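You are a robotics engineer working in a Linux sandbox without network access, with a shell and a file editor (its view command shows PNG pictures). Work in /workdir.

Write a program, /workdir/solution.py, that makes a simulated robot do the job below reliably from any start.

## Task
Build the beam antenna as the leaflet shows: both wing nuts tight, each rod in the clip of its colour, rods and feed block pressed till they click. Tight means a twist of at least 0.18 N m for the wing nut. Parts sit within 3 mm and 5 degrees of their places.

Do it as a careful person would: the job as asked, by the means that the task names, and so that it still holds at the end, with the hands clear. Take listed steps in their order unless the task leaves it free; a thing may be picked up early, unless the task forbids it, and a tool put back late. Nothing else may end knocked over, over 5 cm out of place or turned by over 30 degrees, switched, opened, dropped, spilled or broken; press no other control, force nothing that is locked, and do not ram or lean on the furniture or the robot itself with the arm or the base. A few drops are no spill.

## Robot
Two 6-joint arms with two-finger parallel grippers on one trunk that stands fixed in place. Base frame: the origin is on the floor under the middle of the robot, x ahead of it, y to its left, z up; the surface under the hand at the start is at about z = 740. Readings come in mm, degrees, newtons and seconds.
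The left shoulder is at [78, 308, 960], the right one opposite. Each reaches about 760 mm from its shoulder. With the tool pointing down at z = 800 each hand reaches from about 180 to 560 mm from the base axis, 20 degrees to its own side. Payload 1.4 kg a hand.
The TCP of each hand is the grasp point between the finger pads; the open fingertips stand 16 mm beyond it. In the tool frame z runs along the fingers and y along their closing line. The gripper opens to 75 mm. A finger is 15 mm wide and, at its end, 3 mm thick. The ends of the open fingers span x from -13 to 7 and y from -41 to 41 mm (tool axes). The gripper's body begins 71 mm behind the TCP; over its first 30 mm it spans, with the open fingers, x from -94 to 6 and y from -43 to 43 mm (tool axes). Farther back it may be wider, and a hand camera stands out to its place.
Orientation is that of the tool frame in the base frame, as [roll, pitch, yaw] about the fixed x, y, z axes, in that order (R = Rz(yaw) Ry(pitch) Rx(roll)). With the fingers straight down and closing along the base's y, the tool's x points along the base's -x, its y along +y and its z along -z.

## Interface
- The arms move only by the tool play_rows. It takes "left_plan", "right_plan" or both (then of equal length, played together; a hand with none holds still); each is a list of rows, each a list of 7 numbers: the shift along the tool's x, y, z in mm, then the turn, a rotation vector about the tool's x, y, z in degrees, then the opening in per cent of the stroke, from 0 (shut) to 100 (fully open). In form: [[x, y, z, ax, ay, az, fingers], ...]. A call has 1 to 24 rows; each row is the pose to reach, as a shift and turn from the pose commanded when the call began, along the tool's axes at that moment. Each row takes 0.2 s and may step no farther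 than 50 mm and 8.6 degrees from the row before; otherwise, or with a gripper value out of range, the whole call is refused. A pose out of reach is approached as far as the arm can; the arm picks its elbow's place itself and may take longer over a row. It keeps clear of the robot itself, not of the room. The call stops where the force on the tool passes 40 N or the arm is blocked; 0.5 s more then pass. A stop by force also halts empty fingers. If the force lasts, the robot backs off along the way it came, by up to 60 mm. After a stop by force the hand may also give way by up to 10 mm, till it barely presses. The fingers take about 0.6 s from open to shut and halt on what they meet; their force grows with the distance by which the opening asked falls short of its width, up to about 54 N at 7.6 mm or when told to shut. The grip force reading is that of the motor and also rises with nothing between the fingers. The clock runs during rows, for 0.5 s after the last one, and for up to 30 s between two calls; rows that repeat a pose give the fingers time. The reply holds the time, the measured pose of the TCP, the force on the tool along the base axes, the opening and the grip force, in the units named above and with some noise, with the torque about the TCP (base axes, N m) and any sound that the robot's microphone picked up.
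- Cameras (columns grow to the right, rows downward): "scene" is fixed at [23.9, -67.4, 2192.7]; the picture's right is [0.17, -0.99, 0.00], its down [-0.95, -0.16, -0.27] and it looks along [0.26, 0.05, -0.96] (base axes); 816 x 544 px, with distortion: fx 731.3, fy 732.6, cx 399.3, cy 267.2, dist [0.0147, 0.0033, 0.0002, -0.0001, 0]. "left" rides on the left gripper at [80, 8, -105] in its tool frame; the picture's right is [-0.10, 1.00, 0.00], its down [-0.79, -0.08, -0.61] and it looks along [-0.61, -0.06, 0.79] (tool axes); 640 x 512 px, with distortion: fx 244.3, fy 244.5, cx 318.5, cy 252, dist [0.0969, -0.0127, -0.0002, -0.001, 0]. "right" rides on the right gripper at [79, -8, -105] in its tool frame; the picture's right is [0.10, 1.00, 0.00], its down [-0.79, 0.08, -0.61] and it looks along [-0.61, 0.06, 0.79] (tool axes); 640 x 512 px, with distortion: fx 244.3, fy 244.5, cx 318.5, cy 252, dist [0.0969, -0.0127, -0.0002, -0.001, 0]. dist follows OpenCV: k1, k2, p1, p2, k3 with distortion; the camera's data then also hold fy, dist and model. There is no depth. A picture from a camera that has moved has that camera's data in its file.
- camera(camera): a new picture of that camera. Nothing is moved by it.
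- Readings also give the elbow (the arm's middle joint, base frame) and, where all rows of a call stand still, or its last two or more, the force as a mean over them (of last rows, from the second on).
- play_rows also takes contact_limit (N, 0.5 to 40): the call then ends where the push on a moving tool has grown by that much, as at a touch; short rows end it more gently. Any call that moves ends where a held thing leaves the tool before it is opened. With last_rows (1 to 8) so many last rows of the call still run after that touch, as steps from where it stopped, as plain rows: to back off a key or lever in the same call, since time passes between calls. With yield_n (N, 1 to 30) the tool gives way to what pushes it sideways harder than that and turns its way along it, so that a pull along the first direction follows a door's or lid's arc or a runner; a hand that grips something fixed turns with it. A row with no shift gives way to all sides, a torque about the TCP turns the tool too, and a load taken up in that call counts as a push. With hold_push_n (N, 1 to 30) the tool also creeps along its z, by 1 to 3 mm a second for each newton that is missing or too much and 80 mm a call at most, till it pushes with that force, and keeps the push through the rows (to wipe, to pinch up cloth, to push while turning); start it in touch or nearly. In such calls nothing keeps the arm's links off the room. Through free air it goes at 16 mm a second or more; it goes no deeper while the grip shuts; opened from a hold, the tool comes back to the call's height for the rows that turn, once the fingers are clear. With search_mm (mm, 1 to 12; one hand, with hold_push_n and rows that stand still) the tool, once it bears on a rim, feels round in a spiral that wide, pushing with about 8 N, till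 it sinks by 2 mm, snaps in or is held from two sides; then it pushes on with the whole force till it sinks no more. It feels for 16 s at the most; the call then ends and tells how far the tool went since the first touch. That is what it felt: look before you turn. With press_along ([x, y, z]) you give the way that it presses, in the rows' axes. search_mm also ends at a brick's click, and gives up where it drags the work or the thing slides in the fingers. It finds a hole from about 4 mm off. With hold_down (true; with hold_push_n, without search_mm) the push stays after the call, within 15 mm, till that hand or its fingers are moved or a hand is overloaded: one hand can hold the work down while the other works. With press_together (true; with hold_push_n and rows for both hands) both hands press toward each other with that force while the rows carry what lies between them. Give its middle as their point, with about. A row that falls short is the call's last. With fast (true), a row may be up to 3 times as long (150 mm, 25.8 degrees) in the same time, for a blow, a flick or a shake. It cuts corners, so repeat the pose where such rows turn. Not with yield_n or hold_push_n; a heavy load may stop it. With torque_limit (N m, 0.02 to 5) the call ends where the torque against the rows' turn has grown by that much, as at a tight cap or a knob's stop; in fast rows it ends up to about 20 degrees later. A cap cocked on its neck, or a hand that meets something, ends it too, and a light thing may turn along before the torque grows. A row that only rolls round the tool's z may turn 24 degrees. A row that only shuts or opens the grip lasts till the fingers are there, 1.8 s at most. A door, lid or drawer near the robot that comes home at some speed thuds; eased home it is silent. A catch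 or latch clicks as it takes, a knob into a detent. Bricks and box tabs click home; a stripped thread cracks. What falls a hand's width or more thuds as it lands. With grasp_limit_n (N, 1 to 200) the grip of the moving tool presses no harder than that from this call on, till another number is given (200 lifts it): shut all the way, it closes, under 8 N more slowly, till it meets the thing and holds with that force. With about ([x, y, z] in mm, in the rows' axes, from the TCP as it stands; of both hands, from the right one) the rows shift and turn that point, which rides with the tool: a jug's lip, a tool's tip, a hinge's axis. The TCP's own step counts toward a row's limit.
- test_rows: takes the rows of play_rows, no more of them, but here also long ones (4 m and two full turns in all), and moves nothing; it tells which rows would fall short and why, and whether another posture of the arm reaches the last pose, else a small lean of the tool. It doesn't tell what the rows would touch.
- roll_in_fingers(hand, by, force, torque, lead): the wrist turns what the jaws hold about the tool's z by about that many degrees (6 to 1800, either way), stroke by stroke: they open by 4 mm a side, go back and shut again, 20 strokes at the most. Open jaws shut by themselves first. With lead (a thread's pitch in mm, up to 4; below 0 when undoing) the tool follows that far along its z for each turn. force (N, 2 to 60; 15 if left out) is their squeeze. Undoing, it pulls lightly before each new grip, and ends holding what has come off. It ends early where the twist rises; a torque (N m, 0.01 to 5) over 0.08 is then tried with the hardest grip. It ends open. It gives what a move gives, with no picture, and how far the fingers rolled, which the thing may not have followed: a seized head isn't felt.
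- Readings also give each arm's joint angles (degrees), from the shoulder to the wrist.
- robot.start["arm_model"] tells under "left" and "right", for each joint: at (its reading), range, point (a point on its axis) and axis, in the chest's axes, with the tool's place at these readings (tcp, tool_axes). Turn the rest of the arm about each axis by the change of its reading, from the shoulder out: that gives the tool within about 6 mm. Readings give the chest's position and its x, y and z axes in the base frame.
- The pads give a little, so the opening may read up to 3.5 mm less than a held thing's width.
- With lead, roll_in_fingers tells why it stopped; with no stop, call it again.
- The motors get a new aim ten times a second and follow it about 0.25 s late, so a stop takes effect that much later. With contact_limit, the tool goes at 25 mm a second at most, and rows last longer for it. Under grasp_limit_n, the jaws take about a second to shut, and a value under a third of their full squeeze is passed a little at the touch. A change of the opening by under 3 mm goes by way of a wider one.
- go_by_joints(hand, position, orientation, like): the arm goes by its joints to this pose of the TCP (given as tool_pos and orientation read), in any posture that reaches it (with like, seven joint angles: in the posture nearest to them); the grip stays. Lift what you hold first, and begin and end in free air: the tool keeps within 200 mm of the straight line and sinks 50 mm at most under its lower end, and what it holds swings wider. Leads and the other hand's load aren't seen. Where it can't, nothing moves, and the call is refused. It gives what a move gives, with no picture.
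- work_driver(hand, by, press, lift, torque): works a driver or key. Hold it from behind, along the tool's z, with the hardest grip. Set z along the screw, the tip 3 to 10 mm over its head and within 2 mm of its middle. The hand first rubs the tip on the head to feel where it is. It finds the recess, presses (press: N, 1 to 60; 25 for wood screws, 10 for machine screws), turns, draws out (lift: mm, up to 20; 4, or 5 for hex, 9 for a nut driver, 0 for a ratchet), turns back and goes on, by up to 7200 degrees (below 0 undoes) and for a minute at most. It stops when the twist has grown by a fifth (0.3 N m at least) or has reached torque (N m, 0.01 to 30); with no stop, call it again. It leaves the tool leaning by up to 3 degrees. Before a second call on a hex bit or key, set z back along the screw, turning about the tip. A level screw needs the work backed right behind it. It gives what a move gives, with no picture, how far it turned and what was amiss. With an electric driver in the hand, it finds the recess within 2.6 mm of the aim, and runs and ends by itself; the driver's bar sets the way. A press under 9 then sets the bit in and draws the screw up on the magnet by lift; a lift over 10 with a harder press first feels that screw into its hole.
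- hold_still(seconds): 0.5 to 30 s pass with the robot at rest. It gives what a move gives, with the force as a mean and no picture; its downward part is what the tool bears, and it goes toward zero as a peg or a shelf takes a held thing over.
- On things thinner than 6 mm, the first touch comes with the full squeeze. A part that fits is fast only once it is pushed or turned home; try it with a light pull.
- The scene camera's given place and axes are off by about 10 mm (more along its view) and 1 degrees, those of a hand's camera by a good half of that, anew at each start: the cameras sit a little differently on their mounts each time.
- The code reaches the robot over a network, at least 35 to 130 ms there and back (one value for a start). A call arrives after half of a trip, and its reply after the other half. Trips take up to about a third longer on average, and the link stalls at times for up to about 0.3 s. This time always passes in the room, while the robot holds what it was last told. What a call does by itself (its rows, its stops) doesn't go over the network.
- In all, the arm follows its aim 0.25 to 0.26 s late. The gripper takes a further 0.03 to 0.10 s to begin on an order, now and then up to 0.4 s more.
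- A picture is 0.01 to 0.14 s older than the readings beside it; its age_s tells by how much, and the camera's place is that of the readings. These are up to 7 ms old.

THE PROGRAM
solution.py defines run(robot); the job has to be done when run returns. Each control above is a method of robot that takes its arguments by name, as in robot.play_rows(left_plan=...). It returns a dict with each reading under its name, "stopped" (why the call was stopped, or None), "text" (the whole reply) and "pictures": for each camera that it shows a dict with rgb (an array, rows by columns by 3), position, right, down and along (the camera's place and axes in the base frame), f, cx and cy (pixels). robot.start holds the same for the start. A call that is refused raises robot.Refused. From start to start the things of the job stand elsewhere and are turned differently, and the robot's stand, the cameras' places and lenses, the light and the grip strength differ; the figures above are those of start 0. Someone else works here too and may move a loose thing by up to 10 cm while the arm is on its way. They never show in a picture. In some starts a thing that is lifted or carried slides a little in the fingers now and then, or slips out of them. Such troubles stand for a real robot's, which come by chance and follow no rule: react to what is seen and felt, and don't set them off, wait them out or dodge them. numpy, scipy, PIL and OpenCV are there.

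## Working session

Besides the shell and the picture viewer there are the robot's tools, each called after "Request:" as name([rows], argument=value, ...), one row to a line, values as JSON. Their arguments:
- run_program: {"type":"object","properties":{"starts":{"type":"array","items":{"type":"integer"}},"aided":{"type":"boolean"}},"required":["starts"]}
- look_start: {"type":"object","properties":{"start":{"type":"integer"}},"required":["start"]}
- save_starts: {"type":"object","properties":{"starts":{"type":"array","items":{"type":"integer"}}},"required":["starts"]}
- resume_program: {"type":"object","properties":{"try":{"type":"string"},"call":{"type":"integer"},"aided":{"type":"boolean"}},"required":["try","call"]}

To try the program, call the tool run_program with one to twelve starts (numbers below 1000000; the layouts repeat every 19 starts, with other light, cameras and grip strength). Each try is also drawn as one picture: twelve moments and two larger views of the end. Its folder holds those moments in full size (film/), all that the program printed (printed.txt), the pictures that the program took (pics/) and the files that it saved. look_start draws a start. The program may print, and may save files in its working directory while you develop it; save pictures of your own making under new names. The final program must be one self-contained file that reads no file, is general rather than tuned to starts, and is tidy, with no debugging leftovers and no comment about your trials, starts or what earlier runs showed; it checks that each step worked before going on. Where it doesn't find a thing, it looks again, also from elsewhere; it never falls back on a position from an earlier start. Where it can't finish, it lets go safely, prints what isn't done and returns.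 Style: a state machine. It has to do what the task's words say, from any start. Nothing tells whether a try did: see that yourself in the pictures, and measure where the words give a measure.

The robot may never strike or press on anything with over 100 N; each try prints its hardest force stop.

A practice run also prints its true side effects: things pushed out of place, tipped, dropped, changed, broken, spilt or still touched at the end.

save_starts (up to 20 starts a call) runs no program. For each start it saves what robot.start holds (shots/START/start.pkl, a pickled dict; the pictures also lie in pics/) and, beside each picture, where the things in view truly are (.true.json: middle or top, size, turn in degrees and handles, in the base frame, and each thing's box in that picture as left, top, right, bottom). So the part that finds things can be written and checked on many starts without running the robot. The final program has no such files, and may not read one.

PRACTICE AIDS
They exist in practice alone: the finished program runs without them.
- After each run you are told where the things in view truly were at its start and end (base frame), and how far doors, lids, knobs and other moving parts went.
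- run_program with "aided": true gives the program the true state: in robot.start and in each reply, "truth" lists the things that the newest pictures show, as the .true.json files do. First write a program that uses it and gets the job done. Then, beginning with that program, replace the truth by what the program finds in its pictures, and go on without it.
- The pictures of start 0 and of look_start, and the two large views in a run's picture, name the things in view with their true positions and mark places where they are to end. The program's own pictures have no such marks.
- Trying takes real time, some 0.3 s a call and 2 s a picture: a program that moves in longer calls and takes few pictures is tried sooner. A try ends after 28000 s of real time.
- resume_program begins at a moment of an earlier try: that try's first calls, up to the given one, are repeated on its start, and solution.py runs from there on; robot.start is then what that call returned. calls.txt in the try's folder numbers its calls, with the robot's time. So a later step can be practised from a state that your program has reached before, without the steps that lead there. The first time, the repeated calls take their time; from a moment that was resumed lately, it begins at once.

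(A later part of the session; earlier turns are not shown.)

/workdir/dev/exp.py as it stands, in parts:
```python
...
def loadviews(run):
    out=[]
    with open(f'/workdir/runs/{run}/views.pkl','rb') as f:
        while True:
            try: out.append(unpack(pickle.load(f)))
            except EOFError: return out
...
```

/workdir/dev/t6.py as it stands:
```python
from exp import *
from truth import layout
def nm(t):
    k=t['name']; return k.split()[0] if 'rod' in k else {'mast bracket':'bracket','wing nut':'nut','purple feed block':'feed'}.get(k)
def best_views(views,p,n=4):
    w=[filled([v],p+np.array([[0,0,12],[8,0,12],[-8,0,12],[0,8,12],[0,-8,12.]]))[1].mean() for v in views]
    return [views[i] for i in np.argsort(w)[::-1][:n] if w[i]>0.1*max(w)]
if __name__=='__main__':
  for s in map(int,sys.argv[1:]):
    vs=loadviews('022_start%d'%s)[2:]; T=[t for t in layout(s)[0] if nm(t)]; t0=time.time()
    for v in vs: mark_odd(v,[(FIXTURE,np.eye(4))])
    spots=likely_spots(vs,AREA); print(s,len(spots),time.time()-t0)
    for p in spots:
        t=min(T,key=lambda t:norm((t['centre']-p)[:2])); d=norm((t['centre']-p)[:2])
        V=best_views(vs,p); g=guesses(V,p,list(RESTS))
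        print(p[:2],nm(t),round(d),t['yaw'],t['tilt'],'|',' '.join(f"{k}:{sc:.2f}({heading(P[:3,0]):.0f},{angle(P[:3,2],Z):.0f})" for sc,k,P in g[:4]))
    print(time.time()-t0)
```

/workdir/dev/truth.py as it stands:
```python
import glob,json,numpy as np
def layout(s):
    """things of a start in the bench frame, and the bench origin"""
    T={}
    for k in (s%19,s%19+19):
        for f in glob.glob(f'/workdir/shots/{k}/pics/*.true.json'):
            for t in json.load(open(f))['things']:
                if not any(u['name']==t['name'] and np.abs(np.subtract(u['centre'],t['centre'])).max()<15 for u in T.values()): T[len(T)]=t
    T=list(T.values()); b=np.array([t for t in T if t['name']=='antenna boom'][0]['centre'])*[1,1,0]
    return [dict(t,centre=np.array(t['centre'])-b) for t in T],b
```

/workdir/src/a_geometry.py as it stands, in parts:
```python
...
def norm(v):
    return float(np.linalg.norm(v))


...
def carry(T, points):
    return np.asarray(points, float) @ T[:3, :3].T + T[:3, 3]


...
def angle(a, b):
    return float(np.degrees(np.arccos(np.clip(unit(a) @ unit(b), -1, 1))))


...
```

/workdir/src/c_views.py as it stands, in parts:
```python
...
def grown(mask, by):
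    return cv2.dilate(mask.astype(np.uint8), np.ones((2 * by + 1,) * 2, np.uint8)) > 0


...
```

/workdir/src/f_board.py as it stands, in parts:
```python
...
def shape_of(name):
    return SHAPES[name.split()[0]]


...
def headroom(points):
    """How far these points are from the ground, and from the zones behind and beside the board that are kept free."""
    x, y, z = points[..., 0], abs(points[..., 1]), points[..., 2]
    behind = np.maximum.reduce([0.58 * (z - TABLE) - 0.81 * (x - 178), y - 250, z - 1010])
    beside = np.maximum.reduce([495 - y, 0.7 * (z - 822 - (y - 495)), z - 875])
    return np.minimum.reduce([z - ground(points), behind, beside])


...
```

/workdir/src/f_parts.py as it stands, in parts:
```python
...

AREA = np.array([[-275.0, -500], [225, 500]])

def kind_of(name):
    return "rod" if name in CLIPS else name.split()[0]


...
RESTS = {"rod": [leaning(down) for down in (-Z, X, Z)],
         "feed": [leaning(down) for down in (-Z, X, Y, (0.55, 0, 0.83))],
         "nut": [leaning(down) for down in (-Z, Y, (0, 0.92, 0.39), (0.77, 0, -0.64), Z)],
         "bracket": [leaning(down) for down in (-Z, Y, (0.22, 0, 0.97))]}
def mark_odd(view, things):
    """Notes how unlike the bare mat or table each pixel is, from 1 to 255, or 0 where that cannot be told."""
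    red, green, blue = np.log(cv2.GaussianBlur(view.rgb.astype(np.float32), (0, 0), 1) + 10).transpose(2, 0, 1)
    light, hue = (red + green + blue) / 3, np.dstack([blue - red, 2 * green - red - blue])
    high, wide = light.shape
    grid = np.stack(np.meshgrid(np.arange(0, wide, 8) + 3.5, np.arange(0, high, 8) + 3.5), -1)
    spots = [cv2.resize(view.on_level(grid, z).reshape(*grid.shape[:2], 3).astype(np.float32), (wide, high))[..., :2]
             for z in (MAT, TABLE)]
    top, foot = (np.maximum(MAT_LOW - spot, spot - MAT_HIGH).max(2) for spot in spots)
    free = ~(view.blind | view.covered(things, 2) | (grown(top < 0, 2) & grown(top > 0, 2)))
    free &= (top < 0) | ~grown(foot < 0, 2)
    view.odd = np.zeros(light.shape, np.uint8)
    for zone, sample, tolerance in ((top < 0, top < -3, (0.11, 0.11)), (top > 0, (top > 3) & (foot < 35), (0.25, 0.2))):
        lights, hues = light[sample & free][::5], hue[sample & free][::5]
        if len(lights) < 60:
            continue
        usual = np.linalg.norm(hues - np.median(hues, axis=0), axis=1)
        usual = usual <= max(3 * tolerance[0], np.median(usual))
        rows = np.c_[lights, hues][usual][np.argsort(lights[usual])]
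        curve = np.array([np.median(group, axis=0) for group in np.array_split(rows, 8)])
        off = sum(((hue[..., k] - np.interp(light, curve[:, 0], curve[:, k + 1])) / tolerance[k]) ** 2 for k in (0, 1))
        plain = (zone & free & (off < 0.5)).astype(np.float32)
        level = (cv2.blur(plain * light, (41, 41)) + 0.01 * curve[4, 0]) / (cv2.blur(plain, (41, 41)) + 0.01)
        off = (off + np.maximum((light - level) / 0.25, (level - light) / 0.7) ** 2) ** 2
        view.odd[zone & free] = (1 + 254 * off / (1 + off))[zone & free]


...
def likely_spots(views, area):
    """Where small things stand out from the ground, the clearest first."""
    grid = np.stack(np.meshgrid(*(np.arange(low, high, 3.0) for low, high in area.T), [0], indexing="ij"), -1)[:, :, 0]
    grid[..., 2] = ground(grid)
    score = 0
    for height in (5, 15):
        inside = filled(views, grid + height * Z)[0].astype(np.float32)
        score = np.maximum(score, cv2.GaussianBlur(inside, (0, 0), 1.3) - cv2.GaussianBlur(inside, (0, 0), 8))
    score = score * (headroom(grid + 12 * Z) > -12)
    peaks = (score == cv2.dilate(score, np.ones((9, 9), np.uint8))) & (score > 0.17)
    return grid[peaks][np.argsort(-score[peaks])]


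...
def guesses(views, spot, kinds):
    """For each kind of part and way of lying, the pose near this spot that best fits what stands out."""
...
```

View /workdir/v/s.png

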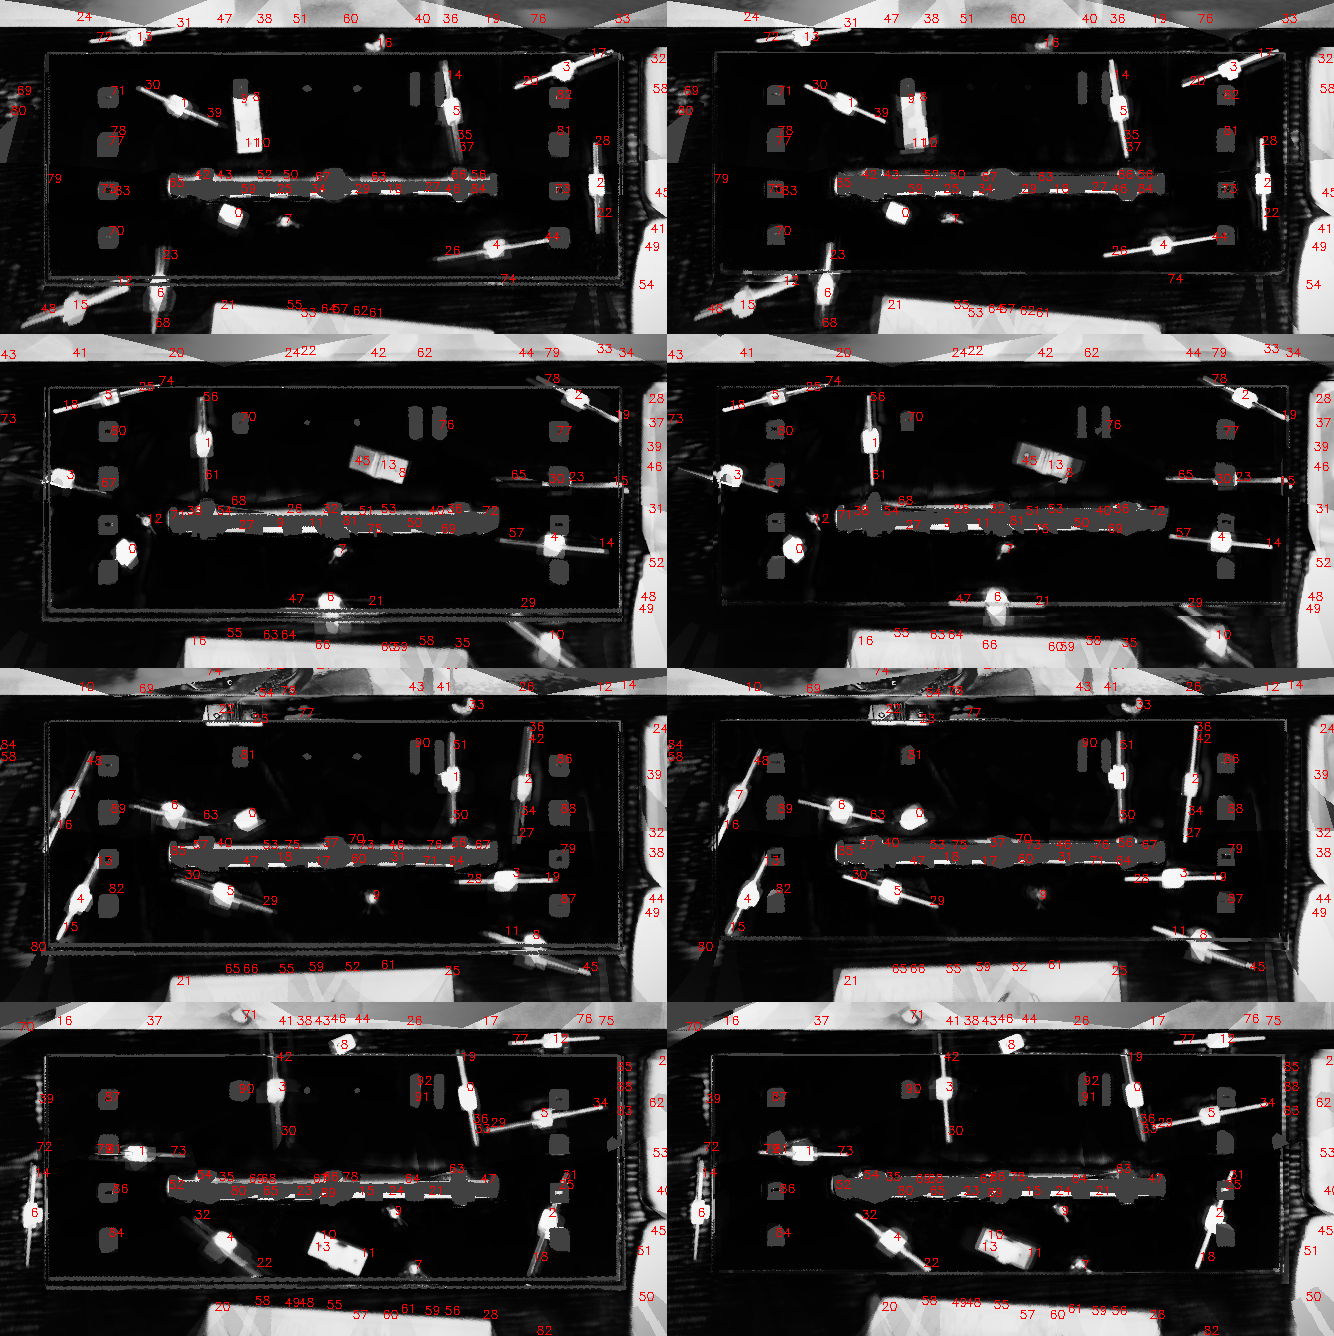

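```bash
cd /workdir; python - <<'E'
p='/workdir/src/f_parts.py'; s=open(p).read()
s=s.replace("AREA = np.array([[-275.0, -500], [225, 500]])","AREA = np.array([[-235.0, -490], [225, 490]])")
s=s.replace("    free &= (top < 0) | ~grown(foot < 0, 2)\n","    free &= ((top < 0) | ~grown(foot < 0, 2)) & (spots[1][..., 0] > AREA[0, 0])\n    slope = np.hypot(*np.gradient(cv2.GaussianBlur(light, (0, 0), 0.7)))\n")
s=s.replace("""        off = (off + np.maximum((light - level) / 0.25, (level - light) / 0.7) ** 2) ** 2
""","""        off += np.maximum((light - level) / 0.22, (level - light) / 0.7) ** 2 + (slope / tolerance[2]) ** 2
        off = off ** 2
""")
s=s.replace("(0.11, 0.11)","(0.1, 0.1, 0.08)").replace("(0.25, 0.2)","(0.25, 0.2, 0.14)")
s=s.replace("- cv2.GaussianBlur(inside, (0, 0), 8))","- 1.6 * cv2.GaussianBlur(inside, (0, 0), 12))")
s=s.replace("score = score * (headroom(grid + 12 * Z) > -12)","score = score * (headroom(grid + 12 * Z) > -12) * (abs(grid[..., :2]) > (14, 245)).any(-1)")
s=s.replace("(score > 0.17)","(score > 0.2)")
open(p,'w').write(s)
E
cd dev; python t6.py 15 2
```

```text
15 44 0.8850662708282471
[71. 59.] nut 4 8.0 0 | nut:0.51(-144,113) nut:0.45(-168,90) feed:0.43(0,90) nut:0.43(-24,0)
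[-106.  179.] green 8 103.0 90 | feed:0.72(24,146) feed:0.72(0,90) rod:0.68(0,90) bracket:0.61(-168,0)
[  62. -376.] yellow 6 153.0 90 | feed:0.75(0,146) feed:0.70(0,90) bracket:0.66(-12,167) bracket:0.64(-12,0)
[-112.  284.] black 10 -96.0 0 | feed:0.70(0,90) feed:0.69(-168,146) rod:0.65(85,9) bracket:0.63(-24,167)
[ 38. 269.] orange 10 -179.0 0 | feed:0.72(108,146) bracket:0.69(-60,153) feed:0.67(0,90) bracket:0.65(-72,14)
[-91. 284.] black 11 -96.0 0 | feed:0.71(-12,146) feed:0.67(0,90) rod:0.63(-95,0) bracket:0.63(-12,153)
[ -55. -127.] feed 8 -150.0 0 | feed:0.65(0,90) feed:0.65(0,146) bracket:0.57(12,153) bracket:0.55(-60,112)
[ -79. -400.] white 6 65.0 0 | rod:0.66(0,90) feed:0.66(0,90) feed:0.65(180,146) rod:0.63(-115,0)
[ -67. -247.] blue 9 166.0 0 | bracket:0.62(36,153) bracket:0.59(60,14) feed:0.55(48,146) feed:0.54(0,90)
[  65. -163.] red 8 -18.0 0 | bracket:0.68(60,167) bracket:0.66(-132,14) feed:0.65(60,146) feed:0.59(0,90)
[128. 296.] brown 9 -19.0 0 | nut:0.58(-96,113) bracket:0.55(0,153) bracket:0.53(48,14) nut:0.52(-84,90)
[-217.  203.] nut 8 -70.0 90 | nut:0.72(108,90) nut:0.71(108,113) nut:0.54(168,50) nut:0.53(72,0)
[  23. -358.] yellow 49 153.0 90 | nut:0.67(156,0) nut:0.66(168,50) nut:0.59(156,180) nut:0.54(-60,90)
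[-205. -181.] bracket 32 -90.0 27 | bracket:0.54(-84,167) feed:0.51(-108,146) feed:0.51(0,90) bracket:0.50(-108,68)
[ -34. -418.] white 53 65.0 0 | nut:0.56(-24,50) nut:0.54(-24,180) nut:0.50(156,0) nut:0.46(-36,113)
[122. 251.] brown 51 -19.0 0 | nut:0.50(-120,113) nut:0.44(84,90) nut:0.44(60,0) bracket:0.38(96,22)
[ 122. -409.] yellow 63 153.0 90 | nut:0.59(-24,0) nut:0.55(156,180) nut:0.51(-24,50) nut:0.48(12,90)
[ 20. -31.] nut 100 8.0 0 | nut:0.49(60,50) nut:0.48(72,0) nut:0.41(72,180) nut:0.37(-108,113)
[ 38. 323.] orange 64 -179.0 0 | nut:0.64(96,0) nut:0.59(-72,50) nut:0.58(-84,180) nut:0.45(-96,113)
[-181.  293.] black 79 -96.0 0 | nut:0.62(0,50) nut:0.52(180,0) nut:0.51(0,180) nut:0.41(-36,113)
[-178.  479.] black 208 -96.0 0 | bracket:0.55(156,112) bracket:0.48(108,155) bracket:0.45(-72,0) feed:0.39(0,90)
[-151.  176.] green 39 103.0 90 | nut:0.61(180,0) bracket:0.57(-12,68) bracket:0.55(-168,0) nut:0.54(0,180)
[ 20. -82.] feed 85 -150.0 0 | nut:0.57(84,0) nut:0.54(-72,50) nut:0.50(-84,180) nut:0.47(-108,113)
[  38. -229.] red 66 -18.0 0 | nut:0.54(72,0) nut:0.44(72,180) nut:0.43(48,50) nut:0.40(-108,113)
[ 41. 197.] orange 62 -179.0 0 | nut:0.63(84,0) nut:0.56(84,50) nut:0.53(-96,180) nut:0.47(-60,113)
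[  77. -109.] red 60 -18.0 0 | nut:0.46(72,0) nut:0.38(-108,113) nut:0.37(48,180) feed:0.36(0,90)
[-16. -19.] nut 113 8.0 0 | nut:0.47(-108,113) nut:0.44(84,0) nut:0.43(-108,90) nut:0.40(-84,50)
[-133. -370.] white 57 65.0 0 | nut:0.57(-24,0) nut:0.55(-24,180) nut:0.50(156,50) nut:0.43(156,113)
[-193. -115.] bracket 36 -90.0 27 | nut:0.54(-84,50) nut:0.53(84,0) nut:0.53(-84,180) feed:0.51(-24,146)
[-22. 278.] orange 64 -179.0 0 | nut:0.50(144,50) nut:0.49(0,0) nut:0.45(180,180) feed:0.38(84,0)
[-202. -154.] bracket 6 -90.0 27 | bracket:0.53(-84,153) bracket:0.49(-94,90) bracket:0.44(-84,14) nut:0.41(-60,180)
[17. 80.] nut 56 8.0 0 | nut:0.50(96,0) nut:0.48(72,50) nut:0.45(-84,180) nut:0.36(84,90)
[-49. 179.] green 63 103.0 90 | nut:0.56(0,0) nut:0.52(180,180) nut:0.47(180,50) nut:0.41(36,113)
[ 197. -238.] red 157 -18.0 0 | bracket:0.47(-24,68) bracket:0.44(-24,167) bracket:0.43(168,14) feed:0.39(0,90)
[  5. 479.] black 222 -96.0 0 | bracket:0.49(132,68) bracket:0.46(24,153) bracket:0.43(180,22) feed:0.36(36,146)
[224. 302.] brown 88 -19.0 0 | bracket:0.44(144,68) bracket:0.44(0,167) bracket:0.43(12,14) feed:0.38(180,146)
[-16.  23.] nut 91 8.0 0 | nut:0.44(84,90) nut:0.40(-96,0) nut:0.38(48,113) nut:0.36(84,180)
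[   2. -247.] blue 64 166.0 0 | nut:0.53(180,180) nut:0.51(0,0) nut:0.51(0,50) feed:0.34(-60,90)
[182. 167.] brown 141 -19.0 0 | bracket:0.49(84,68) bracket:0.44(96,22) bracket:0.43(180,167) feed:0.39(0,90)
[ -76. -295.] blue 57 166.0 0 | nut:0.37(72,0) nut:0.34(48,90) nut:0.33(72,180) nut:0.32(-96,113)
[179. 374.] brown 86 -19.0 0 | nut:0.42(-108,113) nut:0.38(72,0) nut:0.36(-132,90) nut:0.34(72,180)
[-202.  -61.] bracket 88 -90.0 27 | nut:0.30(96,180) nut:0.28(84,50) nut:0.28(132,90) nut:0.27(84,0)
[ 17. 134.] nut 92 8.0 0 | nut:0.39(84,0) nut:0.33(72,50) nut:0.32(-84,180) bracket:0.29(-84,153)
[17. 26.] nut 60 8.0 0 | nut:0.38(-60,50) nut:0.33(96,0) nut:0.31(-84,180) rod:0.27(0,90)
4.167508840560913
2 43 0.8067355155944824
[  53. -307.] feed 6 133.0 90 | feed:0.80(0,146) feed:0.75(0,90) feed:0.64(0,0) bracket:0.64(12,153)
[-181.  359.] green 6 153.0 0 | feed:0.77(-84,146) feed:0.73(0,90) rod:0.67(155,9) rod:0.66(155,171)
[-109. -196.] blue 8 -88.0 0 | feed:0.79(0,146) feed:0.75(0,90) bracket:0.67(-12,167) feed:0.64(-12,0)
[-124. -196.] blue 7 -88.0 0 | feed:0.75(-12,146) feed:0.73(0,90) bracket:0.67(-12,167) bracket:0.62(-12,0)
[ -70. -400.] red 10 164.0 0 | bracket:0.65(-60,153) feed:0.58(180,146) bracket:0.56(156,14) feed:0.55(-24,0)
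[-178. -343.] white 8 14.0 0 | rod:0.80(-165,9) feed:0.78(0,90) feed:0.78(72,146) rod:0.76(-165,180)
[ 38. 326.] brown 5 -6.0 0 | feed:0.65(-132,146) bracket:0.64(-60,153) feed:0.62(0,90) feed:0.60(0,0)
[50.  8.] nut 1 -52.0 0 | nut:0.64(132,0) nut:0.57(-48,113) nut:0.57(-36,50) nut:0.52(-48,90)
[   5. -280.] nut 1 36.0 0 | nut:0.64(12,50) nut:0.62(36,0) nut:0.54(24,180) nut:0.53(-144,113)
[-79.  92.] bracket 25 -107.0 0 | bracket:0.71(60,153) bracket:0.68(84,0) bracket:0.55(-96,112) feed:0.47(0,90)
[119.  -7.] yellow 8 179.0 0 | bracket:0.56(0,167) bracket:0.53(72,14) feed:0.52(-144,146) feed:0.51(0,90)
[-163. -409.] white 75 14.0 0 | nut:0.77(96,50) nut:0.73(108,0) nut:0.71(-84,180) nut:0.53(84,90)
[ 17. -88.] nut 100 -52.0 0 | nut:0.69(84,0) nut:0.61(-84,180) nut:0.61(-72,50) nut:0.54(-120,113)
[-76.  68.] bracket 4 -107.0 0 | bracket:0.73(60,153) bracket:0.71(72,0) bracket:0.62(-96,112) nut:0.41(72,0)
[-58. 356.] black 18 0.0 0 | nut:0.43(48,90) nut:0.42(36,113) nut:0.40(12,50) rod:0.37(105,90)
[ 17. -37.] nut 54 -52.0 0 | nut:0.58(72,50) nut:0.58(84,0) nut:0.55(-72,113) nut:0.54(-120,180)
[-190. -307.] white 30 14.0 0 | nut:0.64(108,0) nut:0.64(96,50) nut:0.61(-84,180) bracket:0.53(-72,112)
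[176. 317.] orange 14 133.0 90 | bracket:0.52(48,0) bracket:0.50(0,167) feed:0.46(0,90) feed:0.45(12,146)
[ -22. -151.] blue 105 -88.0 0 | nut:0.37(84,180) rod:0.36(170,171) rod:0.35(-100,90) rod:0.35(160,18)
[-88.  38.] bracket 30 -107.0 0 | bracket:0.71(84,14) bracket:0.67(-96,155) bracket:0.63(-96,112) feed:0.41(-96,146)
[-196.  488.] green 124 153.0 0 | bracket:0.53(120,68) bracket:0.45(120,155) bracket:0.45(132,22) feed:0.39(0,90)
[-58. 266.] black 72 0.0 0 | nut:0.37(-84,180) nut:0.32(96,50) nut:0.29(-84,0) rod:0.29(-170,18)
[ 29. 266.] brown 64 -6.0 0 | nut:0.40(84,0) nut:0.37(72,180) nut:0.36(-96,113) feed:0.33(132,146)
[ 41. 383.] brown 53 -6.0 0 | nut:0.47(84,0) nut:0.40(-96,180) nut:0.40(-96,113) nut:0.35(48,90)
[-55. 320.] black 19 0.0 0 | nut:0.43(-84,50) rod:0.39(-95,90) rod:0.34(-5,9) nut:0.34(168,113)
[-19. -19.] nut 73 -52.0 0 | nut:0.45(108,113) nut:0.45(96,90) nut:0.43(84,0) rod:0.42(0,90)
[-49. 410.] black 73 0.0 0 | nut:0.43(84,0) nut:0.43(-96,113) nut:0.39(-84,50) nut:0.39(84,90)
[134. 281.] orange 69 133.0 90 | bracket:0.35(-108,22) bracket:0.32(-120,167) feed:0.27(0,90) bracket:0.24(-108,112)
[-49. 380.] black 43 0.0 0 | rod:0.37(0,90) nut:0.36(-96,113) nut:0.36(84,0) rod:0.32(175,18)
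[ -43. -343.] red 65 164.0 0 | nut:0.35(72,0) nut:0.32(-144,180) feed:0.29(132,146) feed:0.26(0,90)
[ -16. -205.] nut 79 36.0 0 | nut:0.40(0,50) nut:0.29(180,0) nut:0.27(0,180) nut:0.25(144,90)
[ 17. 107.] bracket 105 -107.0 0 | nut:0.40(96,0) nut:0.37(-84,180) rod:0.29(0,90) nut:0.28(84,50)
[ 188. -214.] feed 170 133.0 90 | bracket:0.48(-24,68) feed:0.43(0,90) bracket:0.43(-24,167) bracket:0.42(-72,0)
[-151.  422.] green 64 153.0 0 | nut:0.61(-120,180) nut:0.59(60,0) nut:0.58(-108,50) nut:0.47(96,90)
[  17. -151.] nut 131 36.0 0 | nut:0.52(96,0) nut:0.52(-84,180) nut:0.49(-72,50) nut:0.40(-96,113)
[-235. -490.] white 163 14.0 0 | nut:0.19(-96,180) nut:0.15(108,50) feed:0.15(72,146) rod:0.14(-170,0)
[  -1. -247.] nut 34 36.0 0 | nut:0.50(-12,50) nut:0.47(180,180) nut:0.44(0,0) nut:0.33(-12,113)
[-16. 170.] bracket 121 -107.0 0 | nut:0.35(108,90) nut:0.34(-96,113) nut:0.33(-60,50) nut:0.30(108,0)
[-16. 212.] brown 129 -6.0 0 | nut:0.26(60,180) nut:0.25(-120,50) bracket:0.20(84,0) nut:0.20(-96,113)
[-16. -70.] nut 101 -52.0 0 | rod:0.46(180,180) rod:0.45(0,90) nut:0.44(84,0) nut:0.44(-84,113)
[128. -70.] yellow 63 179.0 0 | feed:0.25(0,90) feed:0.23(0,0) nut:0.22(24,113) nut:0.21(144,90)
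[-202.  317.] green 53 153.0 0 | nut:0.46(48,180) nut:0.43(48,50) feed:0.36(-12,90) feed:0.34(12,0)
[200. 191.] orange 135 133.0 90 | nut:0.36(48,180) bracket:0.36(36,155) bracket:0.36(60,68) nut:0.34(-132,113)
3.459956169128418
```

```bash
cd /workdir; python - <<'E'
p='/workdir/src/f_parts.py'; s=open(p).read()
s=s.replace("""        off += np.maximum((light - level) / 0.22, (level - light) / 0.7) ** 2 + (slope / tolerance[2]) ** 2
""","""        off += np.maximum((light - level) / 0.22, (level - light) / 0.7) ** 2 + (slope / tolerance[2]) ** 2
""")
s=s.replace("    slope = np.hypot(*np.gradient(cv2.GaussianBlur(light, (0, 0), 0.7)))\n","    slope = cv2.erode(cv2.dilate(np.hypot(*np.gradient(light)), np.ones((5, 5))), np.ones((7, 7)))\n")
s=s.replace("0.1, 0.1, 0.08","0.1, 0.1, 0.05").replace("0.25, 0.2, 0.14","0.25, 0.2, 0.1")
open(p,'w').write(s)
E
cd dev; cat > t8.py <<'E'
from t6 import *
for s in map(int,sys.argv[1:]):
    vs=loadviews('022_start%d'%s)[2:]; T=[t for t in layout(s)[0] if nm(t)]; t0=time.time()
    for v in vs: mark_odd(v,[(FIXTURE,np.eye(4))])
    spots=likely_spots(vs,AREA); print(s,len(spots))
    for t in T:
        k=np.linalg.norm((spots-t['centre'])[:,:2],axis=1).argmin(); p=spots[k]
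        V=best_views(vs,p); g=guesses(V,p,list(RESTS)); out=[]
        for sc,kind,P in [x for x in g if x[1]==kind_of(nm(t))][:3]:
            S=shape_of(nm(t)); P2,f,_=fit(S,P,V,[4,4,3,10,10,8],(8,5,3,2),[(FIXTURE,np.eye(4))],most=150)
            out.append(f"{sc:.2f}>{f:.2f}({norm(carry(P2,S.middle)-t['centre']):.1f},{angle(P[:3,2],Z):.0f}>{angle(P2[:3,2],Z):.0f})")
        oth=[]
        for kind in RESTS:
            if kind!=kind_of(nm(t)):
                sc,_,P=[x for x in g if x[1]==kind][0]; oth.append(f"{kind[0]}{sc:.2f}>{fit(SHAPES['blue' if kind=='rod' else kind],P,V,[4,4,3,10,10,8],(8,5,3,2),[(FIXTURE,np.eye(4))],most=150)[1]:.2f}")
        print(nm(t),t['tilt'],'rank',k,round(norm((p-t['centre'])[:2])),len(V),'|',*out,'|',*oth)
    print(time.time()-t0)
E
python t8.py 15 2 10
```

```text
15 49
bracket 27 rank 20 2 3 | 0.62>0.35(10.7,90>90) 0.55>0.65(6.6,167>153) 0.52>0.38(16.7,14>28) | r0.41>0.23 f0.47>0.34 n0.51>0.40
black 0 rank 5 11 2 | 0.61>0.56(1.6,0>2) 0.57>0.33(6.2,90>69) 0.56>0.43(7.4,171>178) | f0.69>0.39 n0.41>0.35 b0.64>0.15
white 0 rank 9 13 2 | 0.62>0.41(6.8,90>80) 0.61>0.51(6.2,180>171) 0.59>0.48(5.0,9>5) | f0.70>0.35 n0.53>0.31 b0.63>0.18
brown 0 rank 12 9 3 | 0.42>0.40(3.4,90>110) 0.38>0.66(0.5,9>1) 0.36>0.45(7.6,171>164) | f0.47>0.31 n0.56>0.33 b0.56>0.30
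red 0 rank 15 8 4 | 0.46>0.42(6.0,90>79) 0.45>0.73(1.1,9>1) 0.43>0.49(7.7,171>159) | f0.63>0.32 n0.45>0.30 b0.70>0.26
orange 0 rank 7 7 4 | 0.58>0.44(5.8,90>78) 0.56>0.64(0.9,0>3) 0.55>0.40(7.5,162>169) | f0.74>0.31 n0.50>0.25 b0.71>0.22
yellow 90 rank 2 9 2 | 0.56>0.63(0.8,90>91) 0.55>0.40(13.0,162>160) 0.54>0.57(7.6,0>16) | f0.72>0.38 n0.51>0.37 b0.65>0.15
green 90 rank 1 6 4 | 0.64>0.60(0.7,90>89) 0.58>0.40(3.8,180>179) 0.58>0.44(4.1,9>8) | f0.70>0.36 n0.48>0.28 b0.61>0.26
blue 0 rank 11 15 3 | 0.41>0.42(9.4,90>85) 0.34>0.32(12.5,9>7) 0.34>0.30(7.6,180>174) | f0.54>0.27 n0.38>0.29 b0.64>0.31
feed 0 rank 4 8 4 | 0.66>0.32(7.9,90>83) 0.65>0.34(2.7,146>143) 0.53>0.41(3.8,0>13) | r0.36>0.23 n0.51>0.31 b0.56>0.18
nut 0 rank 0 1 4 | 0.58>0.33(4.8,113>118) 0.55>0.63(1.0,0>1) 0.52>0.26(6.7,90>75) | r0.35>0.19 f0.51>0.20 b0.35>0.09
nut 90 rank 6 6 2 | 0.76>0.68(0.4,113>90) 0.74>0.69(0.5,90>89) 0.59>0.42(6.7,180>171) | r0.33>0.23 f0.52>0.34 b0.35>0.16
3.514282703399658
2 46
bracket 0 rank 10 14 2 | 0.72>0.75(0.4,22>0) 0.69>0.61(14.5,153>146) 0.68>0.38(5.2,112>129) | r0.38>0.25 f0.42>0.43 n0.40>0.52
black 0 rank 18 18 2 | 0.33>0.39(25.6,90>116) 0.32>0.43(14.1,0>5) 0.31>0.41(23.1,171>169) | f0.34>0.23 n0.45>0.32 b0.34>0.23
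white 0 rank 4 10 2 | 0.83>0.43(4.7,9>10) 0.77>0.51(6.3,171>173) 0.75>0.33(1.7,90>96) | f0.80>0.31 n0.58>0.44 b0.65>0.36
brown 0 rank 8 5 4 | 0.48>0.65(5.2,90>78) 0.46>0.71(1.2,0>1) 0.45>0.53(7.3,171>171) | f0.59>0.33 n0.43>0.27 b0.62>0.26
red 0 rank 5 10 2 | 0.42>0.59(4.7,90>82) 0.38>0.59(1.6,0>9) 0.34>0.38(10.4,162>173) | f0.57>0.46 n0.48>0.42 b0.64>0.38
orange 90 rank 21 9 4 | 0.35>0.70(0.5,90>88) 0.32>0.60(6.0,0>13) 0.31>0.47(10.2,180>166) | f0.45>0.46 n0.34>0.45 b0.52>0.30
yellow 0 rank 17 9 4 | 0.39>0.40(0.9,180>168) 0.38>0.37(9.6,90>78) 0.31>0.38(6.3,0>10) | f0.45>0.31 n0.42>0.40 b0.58>0.32
green 0 rank 1 9 3 | 0.66>0.73(0.6,9>1) 0.63>0.56(8.0,171>179) 0.60>0.50(4.0,90>100) | f0.75>0.31 n0.49>0.30 b0.64>0.26
blue 0 rank 3 7 2 | 0.58>0.69(0.5,0>1) 0.58>0.47(5.0,90>77) 0.56>0.35(8.3,162>167) | f0.75>0.34 n0.45>0.41 b0.68>0.17
feed 90 rank 0 6 4 | 0.79>0.27(1.9,146>136) 0.75>0.44(3.0,90>93) 0.63>0.38(2.7,0>25) | r0.45>0.39 n0.53>0.31 b0.63>0.29
nut 0 rank 7 1 3 | 0.66>0.63(0.9,0>0) 0.61>0.33(10.6,113>103) 0.55>0.26(6.3,50>47) | r0.34>0.12 f0.52>0.16 b0.32>0.11
nut 0 rank 6 1 4 | 0.67>0.66(0.5,0>2) 0.65>0.33(6.1,50>46) 0.62>0.35(9.5,113>128) | r0.34>0.18 f0.51>0.25 b0.36>0.19
3.1791460514068604
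10 51
bracket 0 rank 22 27 4 | 0.76>0.67(0.7,0>1) 0.74>0.44(1.7,167>167) 0.57>0.15(16.6,68>74) | r0.40>0.16 f0.49>0.25 n0.43>0.29
black 0 rank 8 9 4 | 0.54>0.66(0.5,0>1) 0.53>0.34(10.2,90>95) 0.53>0.47(8.1,162>171) | f0.62>0.26 n0.44>0.33 b0.66>0.20
white 90 rank 26 11 3 | 0.36>0.36(11.1,0>23) 0.36>0.37(12.5,90>80) 0.33>0.37(13.9,180>156) | f0.43>0.29 n0.34>0.36 b0.57>0.36
brown 90 rank 7 1 2 | 0.68>0.69(0.2,90>91) 0.63>0.54(4.8,0>18) 0.59>0.34(8.4,171>166) | f0.70>0.34 n0.46>0.34 b0.58>0.26
red 12 rank 11 14 4 | 0.54>0.43(4.8,90>101) 0.54>0.47(7.7,171>168) 0.53>0.70(0.6,9>12) | f0.67>0.41 n0.41>0.40 b0.55>0.22
orange 0 rank 6 7 3 | 0.64>0.28(12.5,90>82) 0.64>0.60(0.8,9>5) 0.63>0.44(7.6,162>169) | f0.69>0.27 n0.47>0.29 b0.67>0.22
yellow 90 rank 15 4 2 | 0.68>0.59(2.5,90>92) 0.58>0.43(2.8,0>4) 0.57>0.26(21.4,162>158) | f0.69>0.37 n0.50>0.25 b0.55>0.46
green 0 rank 12 3 3 | 0.73>0.71(0.8,9>1) 0.71>0.46(7.0,171>174) 0.69>0.34(4.2,90>100) | f0.78>0.34 n0.50>0.28 b0.61>0.20
blue 0 rank 2 9 3 | 0.67>0.41(5.9,90>81) 0.66>0.39(3.1,18>21) 0.63>0.44(7.8,171>179) | f0.77>0.28 n0.49>0.27 b0.68>0.20
feed 0 rank 3 8 4 | 0.78>0.44(2.3,146>165) 0.73>0.31(6.8,90>99) 0.66>0.77(0.5,0>3) | r0.41>0.26 n0.53>0.30 b0.55>0.20
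nut 113 rank 0 6 4 | 0.75>0.69(0.8,113>115) 0.68>0.69(0.8,90>115) 0.50>0.35(7.5,0>12) | r0.36>0.23 f0.54>0.25 b0.34>0.17
nut 0 rank 4 1 4 | 0.66>0.66(0.7,0>3) 0.64>0.39(12.3,113>128) 0.57>0.43(0.7,50>37) | r0.35>0.16 f0.51>0.20 b0.37>0.13
3.4171555042266846
```

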